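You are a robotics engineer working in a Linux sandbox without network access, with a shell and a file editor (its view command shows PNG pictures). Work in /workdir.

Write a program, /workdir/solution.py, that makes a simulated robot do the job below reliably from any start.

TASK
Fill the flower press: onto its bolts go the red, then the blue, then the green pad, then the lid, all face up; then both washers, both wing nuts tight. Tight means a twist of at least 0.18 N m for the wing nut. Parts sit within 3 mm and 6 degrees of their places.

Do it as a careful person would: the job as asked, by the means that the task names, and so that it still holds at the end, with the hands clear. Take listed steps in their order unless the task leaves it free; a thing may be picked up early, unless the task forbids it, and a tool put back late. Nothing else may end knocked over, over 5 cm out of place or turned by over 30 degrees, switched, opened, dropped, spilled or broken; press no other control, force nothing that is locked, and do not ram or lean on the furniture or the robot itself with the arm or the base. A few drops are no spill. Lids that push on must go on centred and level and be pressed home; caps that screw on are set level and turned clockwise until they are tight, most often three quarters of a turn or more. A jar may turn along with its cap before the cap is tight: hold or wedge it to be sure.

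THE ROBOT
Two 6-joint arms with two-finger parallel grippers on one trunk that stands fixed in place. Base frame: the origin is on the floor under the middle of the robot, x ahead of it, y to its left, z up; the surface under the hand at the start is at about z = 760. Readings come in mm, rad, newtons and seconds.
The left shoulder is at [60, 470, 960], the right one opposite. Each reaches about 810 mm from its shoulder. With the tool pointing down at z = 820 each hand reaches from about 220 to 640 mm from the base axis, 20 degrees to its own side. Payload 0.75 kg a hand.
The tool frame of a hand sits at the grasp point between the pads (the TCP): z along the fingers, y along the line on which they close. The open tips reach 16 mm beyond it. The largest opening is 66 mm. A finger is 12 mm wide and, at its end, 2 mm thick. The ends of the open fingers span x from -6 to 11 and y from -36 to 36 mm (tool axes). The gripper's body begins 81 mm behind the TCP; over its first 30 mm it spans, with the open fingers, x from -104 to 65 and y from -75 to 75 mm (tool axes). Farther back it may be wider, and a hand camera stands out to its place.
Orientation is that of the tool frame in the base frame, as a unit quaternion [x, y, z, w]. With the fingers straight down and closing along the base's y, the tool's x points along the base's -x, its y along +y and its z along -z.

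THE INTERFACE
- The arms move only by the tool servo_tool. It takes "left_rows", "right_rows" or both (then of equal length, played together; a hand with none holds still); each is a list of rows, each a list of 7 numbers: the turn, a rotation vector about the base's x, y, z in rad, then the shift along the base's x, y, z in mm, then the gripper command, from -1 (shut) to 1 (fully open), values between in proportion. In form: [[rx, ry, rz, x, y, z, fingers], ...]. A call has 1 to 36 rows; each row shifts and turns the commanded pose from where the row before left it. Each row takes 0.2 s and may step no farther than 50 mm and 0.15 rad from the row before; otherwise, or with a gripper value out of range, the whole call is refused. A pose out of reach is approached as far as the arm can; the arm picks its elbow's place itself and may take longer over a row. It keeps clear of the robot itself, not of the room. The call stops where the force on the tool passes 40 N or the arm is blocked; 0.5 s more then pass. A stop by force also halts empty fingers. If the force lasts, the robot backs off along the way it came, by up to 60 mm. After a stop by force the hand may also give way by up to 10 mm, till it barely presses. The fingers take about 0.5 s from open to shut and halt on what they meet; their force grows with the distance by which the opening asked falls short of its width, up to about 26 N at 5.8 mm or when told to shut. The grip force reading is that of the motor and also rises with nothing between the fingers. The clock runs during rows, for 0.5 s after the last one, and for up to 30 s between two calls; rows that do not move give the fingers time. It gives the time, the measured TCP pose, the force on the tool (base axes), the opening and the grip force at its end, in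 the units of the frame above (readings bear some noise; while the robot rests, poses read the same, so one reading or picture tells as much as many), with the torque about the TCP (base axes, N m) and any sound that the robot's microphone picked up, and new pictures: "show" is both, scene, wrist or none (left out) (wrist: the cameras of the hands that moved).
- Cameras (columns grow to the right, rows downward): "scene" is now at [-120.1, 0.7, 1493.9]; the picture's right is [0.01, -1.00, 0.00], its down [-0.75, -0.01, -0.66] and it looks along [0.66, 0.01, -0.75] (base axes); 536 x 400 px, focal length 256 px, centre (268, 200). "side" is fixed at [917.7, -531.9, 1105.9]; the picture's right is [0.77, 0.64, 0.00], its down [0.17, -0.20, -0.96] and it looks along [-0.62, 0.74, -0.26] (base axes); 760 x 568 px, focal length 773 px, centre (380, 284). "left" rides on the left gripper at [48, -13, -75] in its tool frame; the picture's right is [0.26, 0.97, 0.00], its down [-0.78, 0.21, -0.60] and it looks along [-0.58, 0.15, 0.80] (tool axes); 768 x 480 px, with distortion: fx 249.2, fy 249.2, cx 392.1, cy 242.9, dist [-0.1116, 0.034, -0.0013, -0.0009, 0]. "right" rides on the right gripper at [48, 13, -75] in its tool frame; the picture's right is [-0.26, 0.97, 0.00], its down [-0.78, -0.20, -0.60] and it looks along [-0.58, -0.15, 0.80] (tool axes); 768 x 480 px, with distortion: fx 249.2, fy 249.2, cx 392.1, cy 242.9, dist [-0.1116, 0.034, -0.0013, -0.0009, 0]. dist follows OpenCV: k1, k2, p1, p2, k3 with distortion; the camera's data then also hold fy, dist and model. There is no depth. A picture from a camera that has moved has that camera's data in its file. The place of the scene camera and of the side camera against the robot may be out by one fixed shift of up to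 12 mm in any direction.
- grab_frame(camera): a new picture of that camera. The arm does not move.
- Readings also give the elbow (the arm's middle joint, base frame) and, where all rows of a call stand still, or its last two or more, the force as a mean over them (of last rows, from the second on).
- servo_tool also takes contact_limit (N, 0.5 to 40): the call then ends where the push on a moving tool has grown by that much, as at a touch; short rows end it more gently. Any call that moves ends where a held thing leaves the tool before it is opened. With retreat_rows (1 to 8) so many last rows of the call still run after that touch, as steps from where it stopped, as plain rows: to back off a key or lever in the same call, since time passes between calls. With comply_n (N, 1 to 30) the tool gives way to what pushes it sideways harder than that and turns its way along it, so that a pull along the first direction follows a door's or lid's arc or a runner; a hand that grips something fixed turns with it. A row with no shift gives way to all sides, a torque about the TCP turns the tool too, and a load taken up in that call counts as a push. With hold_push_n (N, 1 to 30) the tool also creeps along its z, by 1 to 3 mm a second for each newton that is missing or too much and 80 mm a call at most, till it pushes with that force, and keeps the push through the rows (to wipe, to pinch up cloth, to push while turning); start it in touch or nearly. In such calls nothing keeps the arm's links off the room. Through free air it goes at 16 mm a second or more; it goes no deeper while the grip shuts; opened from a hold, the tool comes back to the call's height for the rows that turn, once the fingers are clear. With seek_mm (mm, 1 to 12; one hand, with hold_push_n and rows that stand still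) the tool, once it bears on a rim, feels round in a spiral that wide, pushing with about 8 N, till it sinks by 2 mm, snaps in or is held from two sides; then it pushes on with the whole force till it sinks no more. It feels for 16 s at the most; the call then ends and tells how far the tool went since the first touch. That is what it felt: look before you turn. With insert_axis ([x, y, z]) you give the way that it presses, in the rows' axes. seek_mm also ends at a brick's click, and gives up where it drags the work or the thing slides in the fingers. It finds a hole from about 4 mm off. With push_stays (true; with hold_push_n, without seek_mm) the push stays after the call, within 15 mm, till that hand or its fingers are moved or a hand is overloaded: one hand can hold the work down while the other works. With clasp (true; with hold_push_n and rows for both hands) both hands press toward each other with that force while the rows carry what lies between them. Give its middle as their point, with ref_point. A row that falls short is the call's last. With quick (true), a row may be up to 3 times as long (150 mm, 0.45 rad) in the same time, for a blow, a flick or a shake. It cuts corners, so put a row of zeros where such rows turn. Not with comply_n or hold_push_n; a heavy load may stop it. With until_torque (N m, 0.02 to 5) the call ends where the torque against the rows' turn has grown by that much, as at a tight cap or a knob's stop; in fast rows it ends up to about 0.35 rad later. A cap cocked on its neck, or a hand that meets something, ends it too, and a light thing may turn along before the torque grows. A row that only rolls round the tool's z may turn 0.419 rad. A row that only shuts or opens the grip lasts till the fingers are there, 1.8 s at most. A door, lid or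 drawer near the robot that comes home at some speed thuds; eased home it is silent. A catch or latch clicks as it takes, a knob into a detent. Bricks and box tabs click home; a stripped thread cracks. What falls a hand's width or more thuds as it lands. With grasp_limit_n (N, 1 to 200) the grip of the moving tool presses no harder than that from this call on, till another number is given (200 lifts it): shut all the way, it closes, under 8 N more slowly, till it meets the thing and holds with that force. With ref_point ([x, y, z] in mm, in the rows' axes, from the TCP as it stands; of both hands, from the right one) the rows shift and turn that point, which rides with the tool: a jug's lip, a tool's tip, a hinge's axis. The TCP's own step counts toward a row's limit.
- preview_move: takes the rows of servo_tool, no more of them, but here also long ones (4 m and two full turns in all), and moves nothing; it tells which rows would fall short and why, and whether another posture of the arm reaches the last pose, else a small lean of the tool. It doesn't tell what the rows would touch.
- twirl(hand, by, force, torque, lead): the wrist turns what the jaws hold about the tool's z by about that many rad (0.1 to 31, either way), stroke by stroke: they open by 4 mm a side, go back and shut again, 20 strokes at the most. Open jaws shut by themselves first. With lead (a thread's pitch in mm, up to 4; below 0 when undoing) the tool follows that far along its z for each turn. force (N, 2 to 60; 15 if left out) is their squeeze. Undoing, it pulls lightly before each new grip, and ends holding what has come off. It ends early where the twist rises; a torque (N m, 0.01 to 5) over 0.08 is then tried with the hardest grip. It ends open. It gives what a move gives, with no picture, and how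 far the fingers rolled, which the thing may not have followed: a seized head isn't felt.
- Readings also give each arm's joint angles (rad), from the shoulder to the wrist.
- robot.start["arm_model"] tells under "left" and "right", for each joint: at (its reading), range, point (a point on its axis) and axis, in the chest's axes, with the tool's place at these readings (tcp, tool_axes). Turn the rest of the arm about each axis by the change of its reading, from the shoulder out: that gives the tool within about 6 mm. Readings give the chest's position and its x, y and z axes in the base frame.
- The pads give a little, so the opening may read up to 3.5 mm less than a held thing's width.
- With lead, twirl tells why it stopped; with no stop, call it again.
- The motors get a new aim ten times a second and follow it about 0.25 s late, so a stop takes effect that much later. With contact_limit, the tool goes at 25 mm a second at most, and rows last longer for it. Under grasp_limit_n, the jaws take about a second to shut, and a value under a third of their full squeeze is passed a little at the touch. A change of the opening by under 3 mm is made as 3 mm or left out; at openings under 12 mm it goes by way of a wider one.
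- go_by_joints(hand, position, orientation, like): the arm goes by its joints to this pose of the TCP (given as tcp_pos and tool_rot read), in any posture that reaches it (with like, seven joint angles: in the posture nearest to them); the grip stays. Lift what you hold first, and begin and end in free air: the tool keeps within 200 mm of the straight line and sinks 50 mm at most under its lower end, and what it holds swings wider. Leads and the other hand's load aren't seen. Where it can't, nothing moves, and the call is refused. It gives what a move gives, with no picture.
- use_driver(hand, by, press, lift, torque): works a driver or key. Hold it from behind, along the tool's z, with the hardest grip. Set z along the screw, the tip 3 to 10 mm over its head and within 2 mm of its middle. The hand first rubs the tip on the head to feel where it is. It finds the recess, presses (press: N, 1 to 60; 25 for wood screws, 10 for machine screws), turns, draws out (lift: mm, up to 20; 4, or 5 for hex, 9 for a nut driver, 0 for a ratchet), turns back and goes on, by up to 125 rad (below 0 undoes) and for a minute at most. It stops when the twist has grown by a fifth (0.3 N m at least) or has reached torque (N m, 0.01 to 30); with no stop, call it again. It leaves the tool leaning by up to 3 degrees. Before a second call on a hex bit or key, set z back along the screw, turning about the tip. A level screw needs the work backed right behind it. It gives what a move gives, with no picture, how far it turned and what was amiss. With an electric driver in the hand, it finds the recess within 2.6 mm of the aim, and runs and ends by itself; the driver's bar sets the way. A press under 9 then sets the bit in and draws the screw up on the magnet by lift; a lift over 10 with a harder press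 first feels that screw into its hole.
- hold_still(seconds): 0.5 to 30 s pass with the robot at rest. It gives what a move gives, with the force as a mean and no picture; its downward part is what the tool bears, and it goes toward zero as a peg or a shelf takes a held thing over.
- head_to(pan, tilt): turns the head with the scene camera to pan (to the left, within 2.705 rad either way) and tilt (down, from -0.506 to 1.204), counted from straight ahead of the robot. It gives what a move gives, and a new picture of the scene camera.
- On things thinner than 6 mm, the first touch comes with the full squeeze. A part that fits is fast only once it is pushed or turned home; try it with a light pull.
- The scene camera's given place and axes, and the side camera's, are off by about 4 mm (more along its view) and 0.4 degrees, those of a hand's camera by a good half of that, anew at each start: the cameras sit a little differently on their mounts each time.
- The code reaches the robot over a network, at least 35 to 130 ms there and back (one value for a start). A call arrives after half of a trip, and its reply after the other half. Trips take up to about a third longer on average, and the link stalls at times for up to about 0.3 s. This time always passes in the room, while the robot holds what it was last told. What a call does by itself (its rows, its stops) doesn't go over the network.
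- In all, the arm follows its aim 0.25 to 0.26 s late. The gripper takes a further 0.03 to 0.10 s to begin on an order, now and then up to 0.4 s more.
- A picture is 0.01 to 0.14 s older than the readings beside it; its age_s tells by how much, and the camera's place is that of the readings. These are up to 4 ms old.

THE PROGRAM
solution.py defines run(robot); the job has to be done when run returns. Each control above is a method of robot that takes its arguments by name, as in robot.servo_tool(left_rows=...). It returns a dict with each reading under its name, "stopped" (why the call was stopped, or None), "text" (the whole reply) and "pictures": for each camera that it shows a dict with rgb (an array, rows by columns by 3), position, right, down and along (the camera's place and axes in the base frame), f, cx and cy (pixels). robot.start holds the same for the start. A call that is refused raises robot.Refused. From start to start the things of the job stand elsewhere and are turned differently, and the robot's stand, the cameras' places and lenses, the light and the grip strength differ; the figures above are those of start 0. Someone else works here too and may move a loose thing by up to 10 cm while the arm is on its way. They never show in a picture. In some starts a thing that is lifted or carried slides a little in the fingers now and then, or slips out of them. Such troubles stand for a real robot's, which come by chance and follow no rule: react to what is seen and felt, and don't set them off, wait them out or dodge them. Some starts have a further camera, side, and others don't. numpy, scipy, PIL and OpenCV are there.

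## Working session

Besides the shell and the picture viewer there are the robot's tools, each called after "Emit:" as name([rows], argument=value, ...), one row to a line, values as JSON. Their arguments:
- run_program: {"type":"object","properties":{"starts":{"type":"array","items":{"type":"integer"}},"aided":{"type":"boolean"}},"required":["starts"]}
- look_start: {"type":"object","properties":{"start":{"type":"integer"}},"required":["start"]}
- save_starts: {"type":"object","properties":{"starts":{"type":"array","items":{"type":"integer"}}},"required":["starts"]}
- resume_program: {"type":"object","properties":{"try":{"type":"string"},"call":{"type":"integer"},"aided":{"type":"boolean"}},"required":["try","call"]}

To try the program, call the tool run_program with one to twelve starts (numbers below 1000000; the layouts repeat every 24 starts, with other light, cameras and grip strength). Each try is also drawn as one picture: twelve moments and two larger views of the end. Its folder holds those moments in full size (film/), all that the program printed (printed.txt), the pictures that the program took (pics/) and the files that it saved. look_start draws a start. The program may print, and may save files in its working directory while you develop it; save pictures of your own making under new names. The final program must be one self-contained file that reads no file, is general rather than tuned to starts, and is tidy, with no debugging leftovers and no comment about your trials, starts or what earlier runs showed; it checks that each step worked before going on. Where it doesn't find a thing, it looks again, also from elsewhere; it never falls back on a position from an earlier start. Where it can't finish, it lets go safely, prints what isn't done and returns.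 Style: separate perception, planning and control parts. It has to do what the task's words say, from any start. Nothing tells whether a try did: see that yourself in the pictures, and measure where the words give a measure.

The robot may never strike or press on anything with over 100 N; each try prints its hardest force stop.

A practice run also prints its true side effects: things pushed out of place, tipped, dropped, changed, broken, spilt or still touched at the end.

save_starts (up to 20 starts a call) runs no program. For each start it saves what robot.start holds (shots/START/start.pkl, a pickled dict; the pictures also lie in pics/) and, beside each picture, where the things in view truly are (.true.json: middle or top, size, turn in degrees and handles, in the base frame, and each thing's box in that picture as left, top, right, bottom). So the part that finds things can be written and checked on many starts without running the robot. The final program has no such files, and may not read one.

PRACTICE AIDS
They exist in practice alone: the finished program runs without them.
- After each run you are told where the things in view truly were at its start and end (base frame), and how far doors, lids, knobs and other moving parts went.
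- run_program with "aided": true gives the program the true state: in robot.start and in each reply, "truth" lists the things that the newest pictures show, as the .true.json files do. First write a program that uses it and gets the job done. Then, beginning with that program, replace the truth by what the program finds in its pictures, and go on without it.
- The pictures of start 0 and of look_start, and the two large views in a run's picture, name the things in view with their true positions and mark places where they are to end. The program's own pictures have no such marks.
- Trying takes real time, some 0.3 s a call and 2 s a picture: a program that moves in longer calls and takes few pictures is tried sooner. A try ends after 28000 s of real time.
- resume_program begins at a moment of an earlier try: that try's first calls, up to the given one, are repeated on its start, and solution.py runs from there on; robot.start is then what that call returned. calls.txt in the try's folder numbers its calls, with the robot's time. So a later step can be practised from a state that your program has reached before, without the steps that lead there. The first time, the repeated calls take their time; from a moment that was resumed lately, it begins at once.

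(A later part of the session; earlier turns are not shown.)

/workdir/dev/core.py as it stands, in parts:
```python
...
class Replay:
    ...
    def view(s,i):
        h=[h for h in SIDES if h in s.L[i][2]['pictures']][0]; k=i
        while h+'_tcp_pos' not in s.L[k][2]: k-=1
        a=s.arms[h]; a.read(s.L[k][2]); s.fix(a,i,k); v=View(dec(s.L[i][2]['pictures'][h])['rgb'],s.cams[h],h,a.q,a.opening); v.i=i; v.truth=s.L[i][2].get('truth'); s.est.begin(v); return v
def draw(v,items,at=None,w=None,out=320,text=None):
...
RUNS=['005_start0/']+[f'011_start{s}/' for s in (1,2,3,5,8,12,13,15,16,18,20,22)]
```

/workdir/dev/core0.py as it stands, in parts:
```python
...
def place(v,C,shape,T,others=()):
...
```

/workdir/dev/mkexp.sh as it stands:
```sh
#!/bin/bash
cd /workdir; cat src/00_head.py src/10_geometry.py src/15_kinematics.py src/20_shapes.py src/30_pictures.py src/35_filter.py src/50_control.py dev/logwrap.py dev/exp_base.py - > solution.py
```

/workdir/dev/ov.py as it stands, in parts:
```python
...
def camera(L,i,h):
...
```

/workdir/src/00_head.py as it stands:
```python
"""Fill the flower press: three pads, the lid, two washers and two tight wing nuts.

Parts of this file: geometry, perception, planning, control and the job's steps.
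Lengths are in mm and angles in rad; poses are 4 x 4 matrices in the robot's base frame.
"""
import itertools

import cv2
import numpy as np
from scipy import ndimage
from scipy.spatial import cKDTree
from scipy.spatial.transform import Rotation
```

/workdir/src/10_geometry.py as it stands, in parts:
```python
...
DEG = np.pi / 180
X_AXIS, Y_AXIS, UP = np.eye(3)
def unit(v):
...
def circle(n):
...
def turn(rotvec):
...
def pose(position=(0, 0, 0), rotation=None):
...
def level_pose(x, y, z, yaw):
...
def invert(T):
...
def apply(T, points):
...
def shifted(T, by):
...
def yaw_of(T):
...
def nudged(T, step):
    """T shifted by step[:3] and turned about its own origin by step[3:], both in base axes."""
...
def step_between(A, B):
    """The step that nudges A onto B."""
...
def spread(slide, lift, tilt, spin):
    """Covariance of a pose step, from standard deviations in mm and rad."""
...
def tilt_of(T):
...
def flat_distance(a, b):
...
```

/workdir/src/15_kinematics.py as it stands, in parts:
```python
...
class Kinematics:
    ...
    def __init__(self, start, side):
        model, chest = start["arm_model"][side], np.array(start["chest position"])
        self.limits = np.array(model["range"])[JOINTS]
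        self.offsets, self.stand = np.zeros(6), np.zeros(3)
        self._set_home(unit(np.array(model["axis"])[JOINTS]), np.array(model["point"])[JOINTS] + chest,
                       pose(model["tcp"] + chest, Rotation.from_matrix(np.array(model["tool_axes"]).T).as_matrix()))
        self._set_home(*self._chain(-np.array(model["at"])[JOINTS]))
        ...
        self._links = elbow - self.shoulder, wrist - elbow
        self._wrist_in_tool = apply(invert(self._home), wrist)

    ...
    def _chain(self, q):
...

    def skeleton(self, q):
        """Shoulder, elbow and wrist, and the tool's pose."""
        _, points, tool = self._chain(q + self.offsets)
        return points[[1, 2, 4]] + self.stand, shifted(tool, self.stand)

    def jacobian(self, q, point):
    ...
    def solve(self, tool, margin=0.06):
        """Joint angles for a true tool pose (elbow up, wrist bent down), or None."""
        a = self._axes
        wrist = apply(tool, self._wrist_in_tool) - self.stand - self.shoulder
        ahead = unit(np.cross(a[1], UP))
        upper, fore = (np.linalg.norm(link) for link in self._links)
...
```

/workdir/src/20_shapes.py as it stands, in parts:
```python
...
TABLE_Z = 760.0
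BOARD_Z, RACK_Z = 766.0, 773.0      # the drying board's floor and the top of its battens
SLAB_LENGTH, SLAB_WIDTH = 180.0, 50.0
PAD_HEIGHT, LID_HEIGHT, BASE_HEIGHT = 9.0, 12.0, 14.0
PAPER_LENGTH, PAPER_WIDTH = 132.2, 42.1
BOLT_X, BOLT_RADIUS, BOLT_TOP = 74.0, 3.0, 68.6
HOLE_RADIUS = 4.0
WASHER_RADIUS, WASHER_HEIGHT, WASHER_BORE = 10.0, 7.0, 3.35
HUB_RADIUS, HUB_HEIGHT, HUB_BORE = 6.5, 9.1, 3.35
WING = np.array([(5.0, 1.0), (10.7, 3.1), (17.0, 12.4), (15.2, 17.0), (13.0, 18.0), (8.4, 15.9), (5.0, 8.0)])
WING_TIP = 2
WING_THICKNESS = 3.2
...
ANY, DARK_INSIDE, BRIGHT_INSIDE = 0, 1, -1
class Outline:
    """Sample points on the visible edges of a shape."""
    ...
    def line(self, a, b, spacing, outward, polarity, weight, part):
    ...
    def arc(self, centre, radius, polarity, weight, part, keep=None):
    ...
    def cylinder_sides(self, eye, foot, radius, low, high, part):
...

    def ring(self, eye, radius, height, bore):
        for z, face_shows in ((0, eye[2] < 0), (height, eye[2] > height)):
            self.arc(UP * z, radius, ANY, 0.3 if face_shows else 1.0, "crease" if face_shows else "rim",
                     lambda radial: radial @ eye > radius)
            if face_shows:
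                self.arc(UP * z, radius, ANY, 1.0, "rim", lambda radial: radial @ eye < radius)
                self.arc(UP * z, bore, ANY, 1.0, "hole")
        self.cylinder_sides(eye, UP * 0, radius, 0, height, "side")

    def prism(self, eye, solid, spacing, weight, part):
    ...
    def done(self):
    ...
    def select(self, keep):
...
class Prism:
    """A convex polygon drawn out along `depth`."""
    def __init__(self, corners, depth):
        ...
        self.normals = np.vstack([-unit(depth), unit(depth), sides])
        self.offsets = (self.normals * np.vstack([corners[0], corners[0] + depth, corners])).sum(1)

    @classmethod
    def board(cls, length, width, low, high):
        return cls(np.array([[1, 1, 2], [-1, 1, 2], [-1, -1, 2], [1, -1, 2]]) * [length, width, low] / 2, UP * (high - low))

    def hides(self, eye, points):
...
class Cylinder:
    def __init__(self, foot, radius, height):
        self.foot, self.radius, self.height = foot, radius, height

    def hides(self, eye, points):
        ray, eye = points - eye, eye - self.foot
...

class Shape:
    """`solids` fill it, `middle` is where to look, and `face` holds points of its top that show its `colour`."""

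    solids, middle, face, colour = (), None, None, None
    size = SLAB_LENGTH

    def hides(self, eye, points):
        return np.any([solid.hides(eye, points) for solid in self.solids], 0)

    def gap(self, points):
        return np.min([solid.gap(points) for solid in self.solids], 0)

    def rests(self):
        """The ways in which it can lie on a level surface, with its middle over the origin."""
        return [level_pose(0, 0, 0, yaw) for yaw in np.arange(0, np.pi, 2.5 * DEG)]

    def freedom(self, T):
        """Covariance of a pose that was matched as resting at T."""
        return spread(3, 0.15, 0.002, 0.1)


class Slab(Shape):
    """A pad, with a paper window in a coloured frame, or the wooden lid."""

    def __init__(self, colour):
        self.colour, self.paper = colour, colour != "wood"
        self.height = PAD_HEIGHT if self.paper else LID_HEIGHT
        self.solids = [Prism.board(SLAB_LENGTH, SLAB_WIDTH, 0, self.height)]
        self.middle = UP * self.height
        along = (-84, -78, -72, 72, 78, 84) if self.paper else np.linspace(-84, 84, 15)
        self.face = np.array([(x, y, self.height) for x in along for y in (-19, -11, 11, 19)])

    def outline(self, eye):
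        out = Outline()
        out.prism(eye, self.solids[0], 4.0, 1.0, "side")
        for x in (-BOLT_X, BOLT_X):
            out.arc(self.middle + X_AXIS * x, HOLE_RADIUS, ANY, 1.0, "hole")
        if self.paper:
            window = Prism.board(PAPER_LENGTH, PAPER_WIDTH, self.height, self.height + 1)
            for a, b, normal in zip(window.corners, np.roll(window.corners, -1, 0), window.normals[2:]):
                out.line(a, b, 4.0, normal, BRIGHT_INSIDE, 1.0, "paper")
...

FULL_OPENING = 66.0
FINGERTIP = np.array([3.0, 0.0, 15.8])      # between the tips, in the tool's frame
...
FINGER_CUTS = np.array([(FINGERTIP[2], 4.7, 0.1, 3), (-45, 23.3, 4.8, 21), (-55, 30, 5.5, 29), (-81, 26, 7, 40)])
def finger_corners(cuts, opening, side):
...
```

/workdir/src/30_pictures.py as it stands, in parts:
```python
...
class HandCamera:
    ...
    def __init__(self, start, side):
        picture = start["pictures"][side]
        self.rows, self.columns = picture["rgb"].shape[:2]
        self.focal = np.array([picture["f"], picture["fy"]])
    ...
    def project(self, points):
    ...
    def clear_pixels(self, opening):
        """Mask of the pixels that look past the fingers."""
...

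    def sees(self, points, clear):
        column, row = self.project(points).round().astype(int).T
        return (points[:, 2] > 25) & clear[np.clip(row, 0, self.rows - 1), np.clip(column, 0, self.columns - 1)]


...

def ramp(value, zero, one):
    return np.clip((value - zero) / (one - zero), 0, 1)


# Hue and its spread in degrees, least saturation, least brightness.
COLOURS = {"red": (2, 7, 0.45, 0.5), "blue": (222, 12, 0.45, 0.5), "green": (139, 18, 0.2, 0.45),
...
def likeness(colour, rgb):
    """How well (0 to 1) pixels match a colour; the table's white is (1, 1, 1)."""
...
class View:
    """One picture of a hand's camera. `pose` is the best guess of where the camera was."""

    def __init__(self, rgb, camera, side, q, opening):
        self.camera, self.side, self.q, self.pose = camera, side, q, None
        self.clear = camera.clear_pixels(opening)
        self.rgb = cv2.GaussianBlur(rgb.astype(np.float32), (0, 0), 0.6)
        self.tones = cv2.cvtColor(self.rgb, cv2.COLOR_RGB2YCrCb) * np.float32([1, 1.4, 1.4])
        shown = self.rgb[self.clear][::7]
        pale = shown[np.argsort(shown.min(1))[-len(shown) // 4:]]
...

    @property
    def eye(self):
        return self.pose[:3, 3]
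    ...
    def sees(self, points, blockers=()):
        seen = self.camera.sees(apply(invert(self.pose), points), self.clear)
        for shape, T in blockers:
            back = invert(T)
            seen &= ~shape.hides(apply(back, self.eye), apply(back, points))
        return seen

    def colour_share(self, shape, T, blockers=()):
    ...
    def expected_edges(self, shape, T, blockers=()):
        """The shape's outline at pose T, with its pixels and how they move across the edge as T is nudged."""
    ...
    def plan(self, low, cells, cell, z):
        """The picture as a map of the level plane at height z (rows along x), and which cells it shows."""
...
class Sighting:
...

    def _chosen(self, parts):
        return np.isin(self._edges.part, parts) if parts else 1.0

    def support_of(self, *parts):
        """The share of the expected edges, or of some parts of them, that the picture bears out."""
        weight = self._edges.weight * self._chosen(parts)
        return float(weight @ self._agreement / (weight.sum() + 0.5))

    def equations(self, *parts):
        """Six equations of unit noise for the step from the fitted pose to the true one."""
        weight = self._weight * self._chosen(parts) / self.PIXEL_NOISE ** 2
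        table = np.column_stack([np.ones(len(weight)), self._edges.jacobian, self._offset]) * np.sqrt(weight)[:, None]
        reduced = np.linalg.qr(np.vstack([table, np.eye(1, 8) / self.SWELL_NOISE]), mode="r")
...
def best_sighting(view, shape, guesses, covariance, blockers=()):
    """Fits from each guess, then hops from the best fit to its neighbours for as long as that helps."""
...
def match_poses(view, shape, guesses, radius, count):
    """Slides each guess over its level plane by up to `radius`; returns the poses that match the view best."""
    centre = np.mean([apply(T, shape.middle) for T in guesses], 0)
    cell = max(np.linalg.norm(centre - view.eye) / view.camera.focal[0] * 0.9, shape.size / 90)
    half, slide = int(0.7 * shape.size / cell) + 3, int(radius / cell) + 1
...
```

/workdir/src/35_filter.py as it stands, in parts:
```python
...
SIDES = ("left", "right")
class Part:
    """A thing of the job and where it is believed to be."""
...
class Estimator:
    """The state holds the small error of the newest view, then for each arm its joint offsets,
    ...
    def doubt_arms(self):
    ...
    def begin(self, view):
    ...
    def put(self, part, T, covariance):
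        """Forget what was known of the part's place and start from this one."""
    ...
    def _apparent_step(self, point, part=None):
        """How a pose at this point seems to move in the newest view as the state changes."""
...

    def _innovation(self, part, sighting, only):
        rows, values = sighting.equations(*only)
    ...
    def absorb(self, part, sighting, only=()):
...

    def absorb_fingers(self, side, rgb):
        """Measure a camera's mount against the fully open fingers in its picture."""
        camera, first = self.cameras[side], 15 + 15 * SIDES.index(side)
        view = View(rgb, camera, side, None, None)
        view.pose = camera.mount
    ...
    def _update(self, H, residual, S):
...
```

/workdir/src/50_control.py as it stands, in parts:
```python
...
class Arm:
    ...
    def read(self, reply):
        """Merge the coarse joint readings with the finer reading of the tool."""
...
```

View /workdir/viz/a.png

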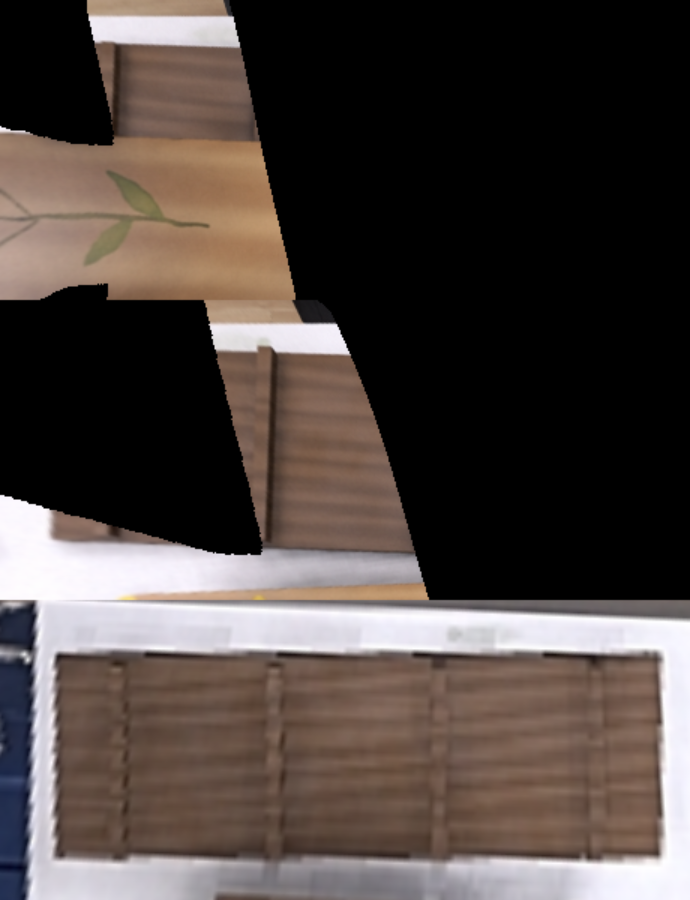

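```bash
cd /workdir; mkdir -p /tmp/src_old; cp src/*.py /tmp/src_old/; python3 - <<'E'
def sub(path,a,b):
    s=open(path).read(); assert s.count(a)==1,(path,a,s.count(a)); open(path,'w').write(s.replace(a,b))
sub('src/00_head.py','import itertools\n','import functools\nimport itertools\nfrom collections import namedtuple\n')
open('src/10_geometry.py','a').write('''

def azimuth_of(v):
    return np.arctan2(v[1], v[0])


def ramp(value, zero, one):
    return np.clip((value - zero) / (one - zero), 0, 1)
''')
sub('src/30_pictures.py','''def ramp(value, zero, one):
    return np.clip((value - zero) / (one - zero), 0, 1)


''','')
sub('src/15_kinematics.py','''    def skeleton(self, q):
        """Shoulder, elbow and wrist, and the tool's pose."""
        _, points, tool = self._chain(q + self.offsets)
        return points[[1, 2, 4]] + self.stand, shifted(tool, self.stand)
''','''    def _to_wrist(self, tool):
        return apply(tool, self._wrist_in_tool) - self.stand - self.shoulder

    def slack(self, tool):
        """How much farther the arm could stretch."""
        return self._length - np.linalg.norm(self._to_wrist(tool))
''')
sub('src/15_kinematics.py','''        wrist = apply(tool, self._wrist_in_tool) - self.stand - self.shoulder
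''','''        wrist = self._to_wrist(tool)
''')
sub('src/15_kinematics.py','''        self._wrist_in_tool =''','''        self._length = np.linalg.norm(self._links, axis=1).sum()
        self._wrist_in_tool =''')
s=open('src/20_shapes.py').read()
s=s.replace('''    def ring(self, eye, radius, height, bore):
        for z, face_shows in ((0, eye[2] < 0), (height, eye[2] > height)):
            self.arc(UP * z, radius, ANY, 0.3 if face_shows else 1.0, "crease" if face_shows else "rim",
                     lambda radial: radial @ eye > radius)
            if face_shows:
                self.arc(UP * z, radius, ANY, 1.0, "rim", lambda radial: radial @ eye < radius)
                self.arc(UP * z, bore, ANY, 1.0, "hole")
        self.cylinder_sides(eye, UP * 0, radius, 0, height, "side")
''','''    def ring(self, eye, solid, bore):
        foot, radius, toward = solid.foot, solid.radius, eye - solid.foot
        for z, face_shows in ((0, toward[2] < 0), (solid.height, toward[2] > solid.height)):
            self.arc(foot + UP * z, radius, ANY, 0.3 if face_shows else 1.0, "crease" if face_shows else "rim",
                     lambda radial: radial @ toward > radius)
            if face_shows:
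                self.arc(foot + UP * z, radius, ANY, 1.0, "rim", lambda radial: radial @ toward < radius)
                self.arc(foot + UP * z, bore, ANY, 1.0, "hole")
        self.cylinder_sides(eye, foot, radius, 0, solid.height, "side")
''')
s=s.replace('''    @classmethod
    def board(cls, length, width, low, high):
        return cls(np.array([[1, 1, 2], [-1, 1, 2], [-1, -1, 2], [1, -1, 2]]) * [length, width, low] / 2, UP * (high - low))
''','''        self.hull = np.vstack([corners, corners + depth])

    @classmethod
    def board(cls, length, width, low, high, x=0.0, y=0.0):
        corners = np.array([[1, 1, 0], [-1, 1, 0], [-1, -1, 0], [1, -1, 0]]) * [length, width, 0] / 2
        return cls(corners + [x, y, low], UP * (high - low))
''').replace("corners])).sum(1)\n\n        self.hull","corners])).sum(1)\n        self.hull")
s=s.replace('''        self.foot, self.radius, self.height = foot, radius, height
''','''        self.foot, self.radius, self.height = foot, radius, height
        self.hull = np.vstack([foot + circle(18) * radius + UP * z for z in (0, height)])
''')
a=s.index('class Shape:'); b=s.index('FULL_OPENING = 66.0')
s=s[:a]+'''class Shape:
    """`solids` fill it, `middle` is where to look, and `face` holds points of its top that show its `colour`.
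    A picture has to bear out the share `least_support` of its edges."""

    solids, middle, face, colour = (), None, None, None
    size, least_support = SLAB_LENGTH, 0.6

    @property
    def hull(self):
        return np.vstack([solid.hull for solid in self.solids])

    def hides(self, eye, points):
        return np.any([solid.hides(eye, points) for solid in self.solids], 0)

    def gap(self, points):
        return np.min([solid.gap(points) for solid in self.solids], 0)

    def resting(self, yaw, tip=0.0, roll=0.0):
        """Its pose on the plane z = 0 with its middle over the origin: rolled about its axis, tipped over, turned."""
        R = turn(UP * yaw) @ turn(X_AXIS * tip) @ turn(UP * roll)
        return pose(-np.append(R[:2] @ self.middle, (self.hull @ R[2]).min()), R)

    def rests(self):
        """The ways in which it can lie on a level surface."""
        return [self.resting(yaw) for yaw in np.arange(0, 180, 3) * DEG]

    def freedom(self, T):
        """Covariance of a pose that was matched as resting at T."""
        return spread(3, 0.15, 0.002, 0.1)


class Slab(Shape):
    """A pad, with a paper window in a coloured frame, or the wooden lid."""

    def __init__(self, colour):
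        self.colour, self.paper = colour, colour != "wood"
        self.height = PAD_HEIGHT if self.paper else LID_HEIGHT
        self.solids = [Prism.board(SLAB_LENGTH, SLAB_WIDTH, 0, self.height)]
        self.middle = UP * self.height
        along = (-84, -78, -72, 72, 78, 84) if self.paper else np.linspace(-84, 84, 15)
        self.face = np.array([(x, y, self.height) for x in along for y in (-19, -11, 11, 19)])

    def outline(self, eye):
        out = Outline()
        out.prism(eye, self.solids[0], 4.0, 1.0, "side")
        for x in (-BOLT_X, BOLT_X):
            out.arc(self.middle + X_AXIS * x, HOLE_RADIUS, ANY, 1.0, "hole")
        if self.paper:
            window = Prism.board(PAPER_LENGTH, PAPER_WIDTH, self.height, self.height + 1)
            for a, b, normal in zip(window.corners, np.roll(window.corners, -1, 0), window.normals[2:]):
                out.line(a, b, 4.0, normal, BRIGHT_INSIDE, 1.0, "paper")
        return out.done()


class Bolt(Shape):
    """One bolt, in the frame of the press; it is bare from the height `seat` up."""

    size, least_support = 4 * BOLT_RADIUS, 0.4

    def __init__(self, x):
        self.foot, self.seat, self.washer = X_AXIS * x, BASE_HEIGHT, None
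        self.tip = self.foot + UP * BOLT_TOP
        self.solids = [Cylinder(self.foot, BOLT_RADIUS, BOLT_TOP)]

    def add_washer(self):
        self.washer = Cylinder(self.foot + UP * self.seat, WASHER_RADIUS, WASHER_HEIGHT)
        self.solids.append(self.washer)
        self.seat += WASHER_HEIGHT

    def add_nut(self):
        self.solids.append(Cylinder(self.foot + UP * self.seat, *WING.max(0)))

    def trace(self, out, eye):
        out.cylinder_sides(eye, self.foot, BOLT_RADIUS, self.seat + 1, BOLT_TOP - 1, "bolt")
        out.arc(self.tip - UP * 0.3, BOLT_RADIUS - 0.3, ANY, 1.0, "tip", lambda radial: radial @ (eye - self.foot) < 0)
        if self.washer:
            out.ring(eye, self.washer, WASHER_BORE)
        return out

    def outline(self, eye):
        out = self.trace(Outline(), eye).done()
        return out.select((out.part == "tip") | ~self.hides(eye, out.point))


class Press(Shape):
    """The base with its bolts and all that is on them so far; `height` is that of the stack."""

    least_support = 0.45

    def __init__(self):
        self.bolts = {"left": Bolt(BOLT_X), "right": Bolt(-BOLT_X)}
        self._set_top(Slab("wood"), BASE_HEIGHT)

    def _set_top(self, slab, height):
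        self.height, self.colour, self.middle = height, slab.colour, UP * height
        self.face = slab.face + UP * (height - slab.height)
        self.stack = Prism.board(SLAB_LENGTH, SLAB_WIDTH, 0, height)
        for bolt in self.bolts.values():
            bolt.seat = height

    def add_slab(self, slab):
        self._set_top(slab, self.height + slab.height)

    @property
    def solids(self):
        return [self.stack] + [solid for bolt in self.bolts.values() for solid in bolt.solids]

    def outline(self, eye):
        out = Outline()
        out.prism(eye, self.stack, 4.0, 1.0, "side")
        for bolt in self.bolts.values():
            if not bolt.washer:
                bolt.trace(out, eye)
        return out.done()


class Washer(Shape):
    colour, size, height = "brass", 2 * WASHER_RADIUS, WASHER_HEIGHT
    solids = [Cylinder(UP * 0, WASHER_RADIUS, WASHER_HEIGHT)]
    middle = UP * WASHER_HEIGHT
    face = middle + circle(12) * (WASHER_RADIUS + WASHER_BORE) / 2
    least_support = 0.5

    def outline(self, eye):
        out = Outline()
        out.ring(eye, self.solids[0], WASHER_BORE)
        return out.done()

    def rests(self):
        return [np.eye(4)] + [self.resting(yaw, np.pi / 2) for yaw in np.arange(0, 180, 15) * DEG]


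class Nut(Shape):
    """The wings spread along x."""

    colour, size, height = "steel", 2 * WING[WING_TIP, 0], HUB_HEIGHT
    middle = UP * 8.0
    face = np.array([(x * side, 0, z) for side in (-1, 1) for x, z in ((2, 4), (8, 6), (11, 10), (13, 14))], float)
    least_support = 0.33
    solids = [Cylinder(UP * 0, HUB_RADIUS, HUB_HEIGHT)] + [
        Prism(np.insert(WING * [side, 1], 1, -WING_THICKNESS / 2, 1), Y_AXIS * WING_THICKNESS) for side in (-1, 1)]

    def outline(self, eye):
        out = Outline()
        out.ring(eye, self.solids[0], HUB_BORE)
        for wing in self.solids[1:]:
            out.prism(eye, wing, 1.5, 1.0, "wing")
        out.done()
        return out.select(~self.hides(eye, out.point))

    def rests(self):
        """It stands, lies on its hub with level wings or one wing down, or leans on both wings."""
        lying = np.array([(90, 0), (90, -15), (90, 15), (119, 0)]) * DEG
        return ([self.resting(yaw) for yaw in np.arange(0, 180, 7.5) * DEG]
                + [self.resting(yaw, *angles) for yaw in np.arange(0, 360, 10) * DEG for angles in lying])

    def freedom(self, T):
        if T[2, 2] > 0.7:
            return spread(3, 0.15, 0.005, 0.1)
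        roll = np.append(np.zeros(3), 0.15 * T[:3, 2])
        return spread(3, 0.3, 0.02, 0.1) + np.outer(roll, roll)


class Rack(Shape):
    """The drying board, on whose battens the pads lie."""

    solids = [Prism.board(410, 136, 0, BOARD_Z - TABLE_Z)] + [
        Prism.board(8, 136, 0, RACK_Z - TABLE_Z, x) for x in (-159, -55, 55, 159)]


class Stand(Shape):
    """The plate that carries the robot's arms, in the base frame."""

    solids = [Prism.board(370, 1300, 0, 840)]


'''+s[b:]
s+='''

class Gripper(Shape):
    """A hand in its tool's frame; `skin` holds points all over it."""

    BODY = [Prism.board(56, 150, -100, -71, 2), Prism.board(30, 56, -95, -64, 51),
            Prism.board(60, 60, -150, -86, -76), Prism.board(80, 64, -230, -100, -5)]

    def __init__(self, opening):
        profile = np.array([(FINGERTIP[0] + sx * FINGER_CUTS[i, 1], 0, FINGER_CUTS[i, 0])
                            for i, sx in ((0, -1), (0, 1), (2, 1), (3, 1), (3, -1), (2, -1))])
        self.solids = self.BODY + [Prism(profile + Y_AXIS * side * opening / 2, Y_AXIS * side * 12) for side in (-1, 1)]
        cuts = np.concatenate([np.linspace(a, b, n) for a, b, n in zip(FINGER_CUTS, FINGER_CUTS[1:], (17, 3, 5))])
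        skin = []
        for side in (-1, 1):
            sections = finger_corners(cuts, opening, side).reshape(-1, 4, 3)
            skin += [np.linspace(sections[:, a], sections[:, b], n).reshape(-1, 3)
                     for a, b, n in ((0, 2, 7), (1, 3, 7), (0, 1, 3), (2, 3, 3))]
        for solid in self.BODY:
            grid = np.array(list(itertools.product(*(np.linspace(low, high, int((high - low) / 9) + 2)
                                                     for low, high in zip(solid.hull.min(0), solid.hull.max(0))))))
            skin.append(grid[solid.gap(grid) > -0.1])
        self.skin = np.vstack(skin)


@functools.lru_cache(maxsize=None)
def gripper(opening):
    return Gripper(opening)
'''
open('src/20_shapes.py','w').write(s)

sub('src/30_pictures.py','''    def sees(self, points, clear):
        column, row = self.project(points).round().astype(int).T
        return (points[:, 2] > 25) & clear[np.clip(row, 0, self.rows - 1), np.clip(column, 0, self.columns - 1)]
''','''    def sees(self, place, points, clear, blockers):
        """Which points it sees from the pose `place`, through the clear pixels and past the (shape, pose) pairs."""
        ahead = apply(invert(place), points)
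        column, row = self.project(ahead).round().astype(int).T
        seen = (ahead[:, 2] > 25) & clear[np.clip(row, 0, self.rows - 1), np.clip(column, 0, self.columns - 1)]
        for shape, T in blockers:
            back = invert(T)
            eye, local = apply(back, place[:3, 3]), apply(back, points)
            near = seen & (np.linalg.norm(np.cross(unit(local - eye), eye), axis=1) < shape.size)
            if near.any():
                seen[near] = ~shape.hides(eye, local[near])
        return seen
''')
sub('src/30_pictures.py','''        seen = self.camera.sees(apply(invert(self.pose), points), self.clear)
        for shape, T in blockers:
            back = invert(T)
            seen &= ~shape.hides(apply(back, self.eye), apply(back, points))
        return seen
''','''        return self.camera.sees(self.pose, points, self.clear, blockers)
''')
sub('src/30_pictures.py','''    """One picture of a hand's camera. `pose` is the best guess of where the camera was."""

    def __init__(self, rgb, camera, side, q, opening):
        self.camera, self.side, self.q, self.pose = camera, side, q, None
        self.clear = camera.clear_pixels(opening)
        self.rgb = cv2.GaussianBlur(rgb.astype(np.float32), (0, 0), 0.6)
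        self.tones = cv2.cvtColor(self.rgb, cv2.COLOR_RGB2YCrCb) * np.float32([1, 1.4, 1.4])
''','''    """One picture of a hand's camera. `pose` is the best guess of where the camera was,
    and `in_the_way` holds shape and pose of the other hand and of what this one carried."""

    def __init__(self, raw, camera, q, opening, in_the_way=()):
        self.raw, self.camera, self.side, self.q, self.pose = raw, camera, camera.side, q, None
        self.clear, self.in_the_way = camera.clear_pixels(opening), list(in_the_way)
''')
sub('src/30_pictures.py','''    @property
    def eye(self):''','''    @functools.lru_cache(maxsize=4)
    def _smoothed(self):
        rgb = cv2.GaussianBlur(self.raw.astype(np.float32), (0, 0), 0.6)
        return rgb, cv2.cvtColor(rgb, cv2.COLOR_RGB2YCrCb) * np.float32([1, 1.4, 1.4])

    @property
    def rgb(self):
        return self._smoothed()[0]

    @property
    def tones(self):
        return self._smoothed()[1]

    @property
    def eye(self):''')
sub('src/30_pictures.py','''        picture = start["pictures"][side]
''','''        self.side, picture = side, start["pictures"][side]
''')
sub('src/30_pictures.py','''    def equations(self, *parts):
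        """Six equations of unit noise for the step from the fitted pose to the true one."""
        weight = self._weight * self._chosen(parts) / self.PIXEL_NOISE ** 2
''','''    def equations(self):
        """Six equations of unit noise for the step from the fitted pose to the true one."""
        weight = self._weight / self.PIXEL_NOISE ** 2
''')
sub('src/30_pictures.py','''    def _chosen(self, parts):
        return np.isin(self._edges.part, parts) if parts else 1.0

''','')
sub('src/30_pictures.py','self._edges.weight * self._chosen(parts)','self._edges.weight * (np.isin(self._edges.part, parts) if parts else 1.0)')
sub('src/30_pictures.py','shape.size / 90)','shape.size / 70)')

s=open('src/35_filter.py').read()
a=s.index('    def _innovation('); b=s.index('    def absorb_fingers')
s=s[:a]+'''    def absorb(self, part, sighting, play=0.08):
        """Take in a sighting from the newest view, unless it contradicts what is known.
        The edges seen may lie off the part's model by `play`."""
        rows, values = sighting.equations()
        H = rows @ self._apparent_step(part.pose[:3, 3], part)
        residual = values + rows @ step_between(part.pose, self.view.pose @ sighting.in_camera)
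        angle = 2 * play / part.shape.size
        S = H @ self.cov @ H.T + np.eye(6) + rows @ spread(play, play, 2 * angle, angle) @ rows.T
        credible = residual @ np.linalg.solve(S, residual) < 60
        if credible:
            self._update(H, residual, S)
        return credible

    def anchor(self, part):
        """Pictures can't tell where the whole scene lies on the floor: take the part's present place as exact."""
        H = np.eye(len(self.cov))[part.slot][[0, 1, 5]]
        self._update(H, np.zeros(3), H @ self.cov @ H.T)

'''+s[b:]
s=s.replace('View(rgb, camera, side, None, None)','View(rgb, camera, None, None)')
open('src/35_filter.py','w').write(s)
E
cat > src/40_scene.py <<'E'


# ======================================================================================
# Perception 4: finding the parts and keeping track of them
# ======================================================================================

AREA_LOW, AREA_CELLS, AREA_CELL = np.array([190.0, -480.0]), (200, 320), 3.0
AREA = np.dstack([*np.meshgrid(*(low + AREA_CELL * np.arange(n) for low, n in zip(AREA_LOW, AREA_CELLS)), indexing="ij"),
                  np.full(AREA_CELLS, TABLE_Z)])
VIEW_PLAY = spread(0.6, 0.6, 0.004, 0.004)      # how well two views agree once the arms' errors are known

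Match = namedtuple("Match", "support pose covariance")


def area_cells(points):
    index = ((points[:, :2] - AREA_LOW) / AREA_CELL).round().astype(int)
    return tuple(np.clip(index, 0, np.array(AREA_CELLS) - 1).T)


def convincing(view, shape, sighting, blockers):
    """Polished steel mirrors its surroundings, so its colour proves nothing."""
    return (sighting.support > shape.least_support and sighting.amount > 0.25 * shape.size
            and (shape.colour in (None, "steel") or view.colour_share(shape, sighting.pose, blockers) > 0.4))


class Scene:
    """The parts and the table. A part has no pose while it is lost, carried or built into the press."""

    def __init__(self, kinematics, cameras):
        self.estimator = Estimator(kinematics, cameras)
        self.press, self.lid = Part("press", Press()), Part("lid", Slab("wood"))
        self.pads = [Part(colour + " pad", Slab(colour)) for colour in ("red", "blue", "green")]
        self.washers = [Part("washer", Washer()) for _ in SIDES]
        self.nuts = [Part("wing nut", Nut()) for _ in SIDES]
        self.rack, self.rack_places = Part("rack", Rack()), []
        self.bare_votes = np.zeros(AREA_CELLS)

    def things(self, but=None):
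        parts = self.press, self.lid, *self.pads, *self.washers, *self.nuts
        return [(part.shape, part.pose) for part in parts if part.pose is not None and part is not but]

    def obstacles(self, but=None):
        return self.things(but) + [(self.rack.shape, self.rack.pose), (Stand(), np.eye(4))]

    def blockers(self, view, but=None):
        return self.things(but) + view.in_the_way

    # ---- The table

    def _area_plan(self, view, z, but=None):
        """Colours of the work area at height z, and which cells the view shows well and clear of known parts."""
        rgb, shown = view.plan(AREA_LOW, AREA_CELLS, AREA_CELL, z)
        shown &= flat_distance(AREA, view.eye) < 1.3 * (view.eye[2] - z)
        shown[shown] = view.sees(AREA[shown] + UP * (z - TABLE_Z), self.blockers(view, but))
        return rgb / view.white, shown

    def note_table(self, view):
        rgb, shown = self._area_plan(view, TABLE_Z)
        bare = (rgb.min(2) > 0.55) & (rgb.min(2) > 0.8 * rgb.max(2))
        self.bare_votes += shown * np.where(bare, 1.0, -1.5)

    def distance_to_things(self, but=None):
        """For each cell of the area: about how far it is from the nearest known thing."""
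        points = AREA.reshape(-1, 3) + UP * 5
        return np.min([shape.gap(apply(invert(T), points)) for shape, T in self.obstacles(but)], 0).reshape(AREA_CELLS)

    def map_table(self, views):
        """Find the part of the table top that holds nothing but the things of the job."""
        for view in views:
            self.note_table(view)
        plain = ndimage.binary_opening((self.bare_votes > 0) | (self.distance_to_things() < 16), iterations=2)
        regions, _ = ndimage.label(plain)
        self.table = regions == regions[area_cells(self.press.middle[None])]

    def _surface_under(self, point, part):
        """Height of the surface at a point, and whether a small part there might lean on something."""
        column = np.append(point[:2], 0) + np.outer(np.arange(TABLE_Z + 0.5, TABLE_Z + BOLT_TOP), UP)
        gaps = np.min([shape.gap(apply(invert(T), column)) for shape, T in self.obstacles(part)], 0)
        z = np.max(column[gaps < 0, 2] + 0.5, initial=TABLE_Z)
        return z, bool((gaps[column[:, 2] > z + 3] < np.minimum(column[column[:, 2] > z + 3, 2] - z - 1, 12)).any())

    # ---- Finding a part

    def _spots(self, views, part):
        """Places whose colour or contrast suits the part, the likeliest first."""
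        shape, small = part.shape, part.shape.size < SLAB_WIDTH
        z = TABLE_Z + (7 if small else shape.height + 6)
        total, count = np.zeros(AREA_CELLS), np.zeros(AREA_CELLS)
        for view in views:
            rgb, shown = self._area_plan(view, z, part)
            mass = likeness(shape.colour, rgb)
            if shape.colour == "steel":
                coarse = np.clip(rgb * 180, 0, 255).astype(np.uint8)
                around = cv2.medianBlur(coarse, 17).astype(float)
                mass *= ramp(np.abs(coarse - around).max(2) / (around.max(2) + 10), 0.08, 0.25)
            total += mass * shown
            count += shown
        mass, cells = total / (count + 0.1), shape.size / AREA_CELL
        if shape.colour == "wood":
            mass = ndimage.grey_opening(mass, 5)
        near = ndimage.gaussian_filter(mass, 0.2 * cells)
        peaks = (near == ndimage.maximum_filter(near, int(cells))) & (near > (0.18 if small else 0.06))
        merit = near - (2.5 * ndimage.gaussian_filter(mass, 0.7 * cells) if small else 0)
        return (AREA[peaks] + UP * (z - TABLE_Z))[np.argsort(-merit[peaks])]

    def _guesses(self, view, part, point, radius):
        """Poses, each with its covariance, in which the part might lie near the point."""
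        shape = part.shape
        if part is self.press:
            floors, play = [TABLE_Z], 0
        elif self.rack.pose is None:
            floors, play = [RACK_Z], 0
        elif isinstance(shape, Slab):
            floors, play = [TABLE_Z + 2, RACK_Z, RACK_Z + 12], spread(2, 6, 0.12, 0)
        else:
            z, leaning = self._surface_under(point, part)
            floors, play = [z], spread(0, 2, 0.15, 0) * leaning
        return [(T, shape.freedom(T) + play) for z in floors for T in match_poses(
            view, shape, [shifted(T, np.append(point[:2], z)) for T in shape.rests()], radius, 3 + 3 * (part in self.nuts))]

    def _views_of(self, views, part, points):
        """The views that show most of these points, the nearest first."""
        showing = [view for view in views if view.sees(points, self.blockers(view, part)).mean() > 0.45
                   and np.linalg.norm(points.mean(0) - view.eye) < 380]
        return sorted(showing, key=lambda view: np.linalg.norm(points.mean(0) - view.eye) / view.sees(points).mean() ** 2)

    def _match(self, views, part, T, covariance):
        """Fit one pose to several views."""
        supports = []
        for view in views:
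            blockers = self.blockers(view, part)
            sighting = best_sighting(view, part.shape, [T], covariance + VIEW_PLAY, blockers)
            if convincing(view, part.shape, sighting, blockers):
                rows, values = sighting.equations()
                S = rows @ (covariance + VIEW_PLAY) @ rows.T + np.eye(6)
                gain = np.linalg.solve(S, rows @ covariance).T
                T = nudged(T, gain @ (values + rows @ step_between(T, view.pose @ sighting.in_camera)))
                covariance = covariance - gain @ S @ gain.T
                supports.append(sighting.support)
            elif not supports:
                break
            else:
                supports.append(min(sighting.support, 0.8 * part.shape.least_support))
        return Match(sum(supports) / (len(views) + 0.2), T, covariance)

    def identify(self, views, part, point, radius, belief=()):
        """Look for the part near a point, also starting from the (pose, covariance) pairs in `belief`."""
        views = self._views_of(views, part, point + circle(12) * min(0.5 * part.shape.size, 50))[:4]
        if not views:
            return False
        matches = [self._match(views, part, *guess) for guess in belief]
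        for first in range(min(len(views), 2)):
            if all(match.support < 0.66 for match in matches):
                matches += [self._match(views[first:] + views[:first], part, *guess)
                            for guess in self._guesses(views[first], part, point, radius)]
        best = max(matches, key=lambda match: match.support, default=None)
        if best is None or best.support < part.shape.least_support:
            return False
        self.estimator.put(part, best.pose, best.covariance + spread(0.8, 0, 0, 0.004))
        return True

    def confirm(self, views, part):
        """Is the part about where it is believed to be?"""
        doubt = self.estimator.cov[part.slot, part.slot] + part.shape.freedom(part.pose)
        return self.identify(views, part, part.middle, 15, [(part.pose, doubt)])

    def search(self, views, part, ruled_out=()):
        """Look for the part anywhere in the views, except at the points ruled out."""
        spots = [spot for spot in self._spots(views, part) if all(flat_distance(spot, point) > 15 for point in ruled_out)]
        return any(self.identify(views, part, spot, 0.45 * part.shape.size) for spot in spots[:8])

    # ---- Tracking in the newest view

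    def _follow(self, view, part, shape, play):
        blockers = self.blockers(view, part)
        if view.expected_edges(shape, part.pose, blockers).weight.sum() < 0.25 * shape.size:
            return None
        doubt = self.estimator.doubt(part.pose[:3, 3], part) + spread(play, play / 2, play / 200, play / 100)
        guesses, sideways = [part.pose], np.sqrt(doubt[0, 0] + doubt[1, 1])
        if sideways > 2.5 and shape.colour:
            turns = np.arange(-4, 5) * 5 / max(shape.size, 60)
            guesses += match_poses(view, shape, [nudged(part.pose, np.eye(6)[5] * a) for a in turns], 4 * sideways, 2)
        sighting = best_sighting(view, shape, guesses, doubt, blockers)
        return sighting if convincing(view, shape, sighting, blockers) else None

    def track(self, view, part):
        """Refine the part's pose; False if the view doesn't show it there."""
        sighting = self._follow(view, part, part.shape, 1.0)
        layered = part is self.press and part.shape.height > BASE_HEIGHT
        return bool(sighting) and self.estimator.absorb(part, sighting, 0.8 if layered else 0.08)

    def track_bolt(self, view, bolt):
        sighting = self._follow(view, self.press, bolt, 0.5)
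        return bool(sighting) and self.estimator.absorb(self.press, sighting, 0.15)

    def held_pose(self, view, shape, expected):
        """The pose of a held part in the tool's frame, or None, and whether it has slid from the expected one."""
        own = View(view.raw, view.camera, None, None)
        own.pose, own.clear = view.camera.mount, view.clear
        firm = best_sighting(own, shape, [expected], np.diag([0.8, 0.25, 0.6, 0.02, 0.03, 0.03]) ** 2)
        if firm.support < shape.least_support + 0.2:
            pitch = 8 / shape.size
            starts = [nudged(expected, np.array([x, 0, z, 0, angle, 0]))
                      for x, z, angle in itertools.product((-4, 0, 4), (0, 3), (-2 * pitch, -pitch, 0, pitch, 2 * pitch))]
            loose = best_sighting(own, shape, starts, np.diag([3, 0.4, 2, 0.06, pitch, 0.06]) ** 2)
            if loose.support > max(firm.support + 0.12, 0.8 * shape.least_support):
                return loose.pose, True
        return (firm.pose if firm.support > 0.8 * shape.least_support else None), False

    # ---- The first look around, while the arms' errors are still unknown

    def _discover(self, view, part):
        shape, blockers = part.shape, self.blockers(view, part)
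        for spot in self._spots([view], part)[:2]:
            for T, freedom in self._guesses(view, part, spot, 80):
                if view.colour_share(shape, T, blockers) < 0.4 or view.sees(apply(T, shape.face), blockers).mean() < 0.7:
                    continue
                sighting = best_sighting(view, shape, [T], self.estimator.doubt(T[:3, 3]) + freedom, blockers)
                if sighting.support > 0.58 and sighting.support_of("hole", "bolt") > 0.5:
                    found = level_pose(*sighting.pose[:2, 3], T[2, 3], yaw_of(sighting.pose))
                    self.estimator.put(part, found, spread(50, 0.2, 0.002, 0.3))
                    if self.estimator.absorb(part, sighting):
                        return
                    part.pose = None

    def study(self, view):
        """Learn the arm's errors from the pads and the press in a view, and add those that are new."""
        self.estimator.begin(view)
        marks = *self.pads, self.press
        known = [part for part in marks if part.pose is not None and np.linalg.norm(part.middle - view.eye) < 330]
        amounts = {part: view.expected_edges(part.shape, part.pose).weight.sum() for part in known}
        for part in sorted(known, key=amounts.get, reverse=True):
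            if amounts[part] > 90:
                self.track(view, part)
        for part in marks:
            if part.pose is None:
                self._discover(view, part)

    def restudy(self, views):
        """Go over the views afresh, now that the arms' errors are about known, and place the rack under the pads."""
        self.estimator.doubt_arms()
        for side in SIDES:
            self.estimator.absorb_fingers(side, np.mean([view.raw for view in views if view.side == side], 0))
        for part in (*self.pads, self.press):
            z = TABLE_Z if part is self.press else RACK_Z
            self.estimator.put(part, level_pose(*part.pose[:2, 3], z, yaw_of(part.pose)), spread(20, 0.15, 0.002, 0.1))
        for view in views:
            self.study(view)
        self.estimator.anchor(self.press)
        for view in views:
            self.estimator.begin(view)
        self.rack_places = [pad.pose for pad in self.pads]
        middles = apply(invert(self.pads[0].pose), [pad.middle for pad in self.pads])
        centre = apply(self.pads[0].pose, (middles.min(0) + middles.max(0)) / 2)
        self.rack.pose = level_pose(*centre[:2], TABLE_Z, yaw_of(self.pads[0].pose))
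E
python3 - <<'E'
s=open('/workdir/dev/core.py').read()
s=s.replace("s.cams[h],h,a.q,a.opening)","s.cams[h],a.q,a.opening)")
open('/workdir/dev/core.py','w').write(s)
E
cat > /tmp/t9.py <<'E'
exec(open('/workdir/dev/core.py').read())
TN={'poppy pad':'red pad','cornflower pad':'blue pad','blotter pad':'green pad','flower press lid':'lid','flower press base':'press','thick washer':'washer','wing nut':'wing nut'}
np.set_printoptions(precision=1)
LOG=[]; _m=Scene._match; _i=Scene.identify
def m(s,*a): r=_m(s,*a); LOG[-1]=max(LOG[-1],round(r.support,2)); return r
def idn(s,*a): LOG.append(0); return _i(s,*a)
Scene._match=m; Scene.identify=idn
for run in RUNS[1:][int(sys.argv[1])::2]:
    t0=time.time(); R=Replay(run); sc=Scene(R.est.kinematics,R.cams); R.est=sc.estimator
    views=[]
    for h in SIDES:
        sc.estimator.absorb_fingers(h,R.L[0][2]['pictures'][h]['rgb'])
        for i in [i for i in R.idx if h in R.L[i][2]['pictures']][:11]: v=R.view(i); sc.study(v); views.append(v)
    if any(p.pose is None for p in (*sc.pads,sc.press)): print(run,'MISSING',[p.name for p in (*sc.pads,sc.press) if p.pose is None]); continue
    t1=time.time(); sc.restudy(views); t2=time.time(); logs=[]
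    for p in (sc.lid,*sc.washers,*sc.nuts): LOG.clear(); sc.search(views,p); logs.append(list(LOG))
    t3=time.time()
    LOG.clear(); p=Part('x',Nut()); sc.nuts.append(p); sc.search(views,p); logs.append(list(LOG)); sc.nuts.pop()
    sc.map_table(views)
    tr=[t for v in views for t in v.truth if t['name'] in TN]; msg=''
    A=np.array([p.middle[:2] for p in (*sc.pads,sc.press)])@[1,1j]; B=np.array([[t for t in tr if TN[t['name']]==p.name][0]['centre'][:2] for p in (*sc.pads,sc.press)])@[1,1j]
    r=np.vdot(A-A.mean(),B-B.mean()); r/=abs(r); o=B.mean()-r*A.mean(); G=level_pose(o.real,o.imag,0,np.angle(r))
    for p in (sc.press,sc.lid,*sc.washers,*sc.nuts):
        if p.pose is None: msg+=p.name+' MISSING '; continue
        t=min([t for t in tr if TN[t['name']]==p.name],key=lambda t:flat_distance(t['centre'],p.middle))
        e=apply(G@p.pose,UP*t['size'][2]/2)-t['centre']; msg+='%s%s t%.0f/%d '%(p.name[0:2],e,tilt_of(p.pose)/DEG,t['tilt'])
    print(run[9:],'%.0f %.0f %.0f'%(t1-t0,t2-t1,t3-t2),' '.join(msg.split()),'\n    ',logs,flush=True)
    cv2.imwrite(f'/tmp/bare{run[9:-1]}.png',(sc.table*128+(sc.distance_to_things()>3)*127).astype(np.uint8)[::-1,::-1])
E
export OMP_NUM_THREADS=1 OPENBLAS_NUM_THREADS=1; (python3 /tmp/t9.py 0 > /tmp/a0 2>&1 & python3 /tmp/t9.py 1 > /tmp/a1 2>&1; wait); cat /tmp/a0 /tmp/a1
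```

```text
1/ 5 2 28 pr[ 0.1 -0.2 0.4] t0/0 li[ 90.1 190.9 -9.2] t0/7 wa[ 0.1 -0.2 0.5] t0/0 wa[-3.6 -2.3 7.3] t0/0 wi[ 0.3 -0.1 0.2] t90/90 wi[ 0.5 -0.2 0.7] t90/90 
     [[0.52, 0.68], [0, 0.73], [0, 0.62], [0.56], [0.52], [0.26, 0.22, 0, 0.26, 0.3, 0.59]]
3/ 6 2 45 pr[ 0.2 -0.1 0.2] t0/0 li[ 0.7 -1.2 -2. ] t4/4 wa[-0.5 -0.4 0.5] t0/0 washer MISSING wi[ 0. -0.9 0.1] t91/90 wi[-0.1 -0.5 0.2] t91/90 
     [[0.39, 0, 0.83], [0, 0, 0.7], [0, 0, 0.44, 0, 0, 0, 0, 0], [0.59], [0.3, 0.3, 0.26, 0.32, 0.6], [0.3, 0.3, 0.26, 0.32, 0.63]]
8/ 6 2 29 pr[ 0.3 -0.1 0.3] t0/0 li[ 78.7 244.2 -7.5] t11/4 wa[ 0.8 -0. 0.5] t0/0 wa[-2.5 -0.9 7.4] t0/0 wi[ 0.6 -0.2 0. ] t0/0 wi[ 0.7 -0.1 0.7] t89/90 
     [[0.51, 0, 0.66], [0.84], [0.62], [0.61], [0.54], [0.61]]
13/ 5 3 27 pr[0.7 0.2 0.2] t0/0 li[-205.1 -121. -13.9] t22/0 wa[-0.2 -0.4 0.5] t0/0 wa[-2.2 1.3 7.3] t0/0 wi[0.3 0.4 0.4] t90/90 wi[-0.6 -0.3 0.5] t90/90 
     [[0, 0.6], [0, 0, 0.86], [0, 0, 0.57], [0.53], [0.32, 0.47], [0.32, 0.32, 0.28, 0.54]]
16/ 5 3 32 pr[ 0.3 -0.5 0.1] t0/0 li[119.8 157.8 -12.9] t12/7 wa[0.3 0.5 0.5] t0/0 wa[-1.6 1.2 7.4] t0/0 wi[0.1 0.3 0.5] t90/90 wi[ 0.2 -0.2 0.4] t89/90 
     [[0.51, 0.72], [0, 0.81], [0, 0.53], [0.58], [0.28, 0.25, 0, 0.54], [0.28, 0.25, 0, 0, 0.57]]
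20/ 6 2 34 pr[ 0. -0.1 0.2] t0/0 li[-178.8 224.3 -3.3] t21/6 wa[-0. -0.3 0.5] t0/0 wa[-1.8 -1.4 7.3] t0/0 wi[-0.7 0.7 0.7] t89/90 wi[ 0.2 -0.6 0.3] t89/90 
     [[0.52, 0.64], [0, 0.84], [0, 0.71], [0.54], [0.28, 0.23, 0.3, 0.52], [0.28, 0.23, 0.3, 0.54]]
2/ 6 3 45 pr[ 0.2 -0. 0.3] t0/0 li[ 0.1 -1.4 -0.3] t1/0 wa[0.3 0.4 0.5] t0/0 wa[-2.8 0.3 7.3] t0/0 wi[ 0.3 -0.3 0.4] t90/90 wi[-0.2 0.1 0.6] t90/90 
     [[0.35, 0, 0, 0.6, 0.86], [0.85], [0.68], [0.59], [0.56], [0.58]]
5/ 8 3 31 pr[ 0.3 -0.2 0.2] t0/0 li[115.7 94.7 -11.3] t0/0 wa[0.2 0.8 0.5] t0/0 wa[-0.1 -0.2 0.5] t0/0 wi[ 0.1 -0.4 -0. ] t0/0 wi[-0. 0.1 0.7] t90/90 
     [[0.37, 0, 0.64], [0.84], [0.48, 0.74], [0.63], [0.6], [0.65]]
12/ 5 2 25 pr[ 0.1 -0.3 0.4] t0/0 li[-243.2 166.5 -2.5] t20/10 wa[ 0.2 -0.3 0.5] t0/0 wa[-2.1 0.6 7.3] t0/0 wi[ 0.5 -0.3 0.6] t90/90 wi[-0.3 -1.1 0.7] t89/90 
     [[0.55, 0.63], [0.85], [0.61], [0.59], [0.5], [0.27, 0.6]]
15/ 8 4 44 pr[0.7 0.1 0.3] t0/0 lid MISSING wa[-0.2 0.4 0.5] t0/0 washer MISSING wi[ 0.1 -0. 0.5] t90/90 wi[-0. -0.1 0.8] t91/90 
     [[0, 0.51, 0.45, 0, 0.46], [0.84], [0.48, 0, 0, 0.33, 0], [0.55], [0.61], [0.58]]
18/ 6 3 45 pr[ 0.5 -0. 0.5] t0/0 li[-151. 251.3 -9.8] t16/0 wa[-0.1 0.2 0.5] t0/0 wa[-1.5 -1.3 7.3] t0/0 wi[1.3 0.4 0.7] t89/90 wing nut MISSING 
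     [[0, 0.63], [0.84], [0.6], [0.53], [0.31, 0.24, 0, 0, 0.28, 0, 0.26, 0.24], [0.31, 0.24, 0, 0, 0.28, 0, 0.26, 0.24]]
22/ 5 2 21 pr[0.2 0. 0.1] t0/0 li[-198.8 302.7 5.1] t22/0 wa[-0.6 0.3 0.5] t0/0 wa[0.1 0.1 0.5] t0/0 wi[ 0. -0.5 0.5] t90/90 wi[-0.8 0.2 0.3] t91/90 
     [[0.54, 0.68], [0, 0.82], [0, 0.49, 0.74], [0.56], [0.53], [0.26, 0.58]]
```

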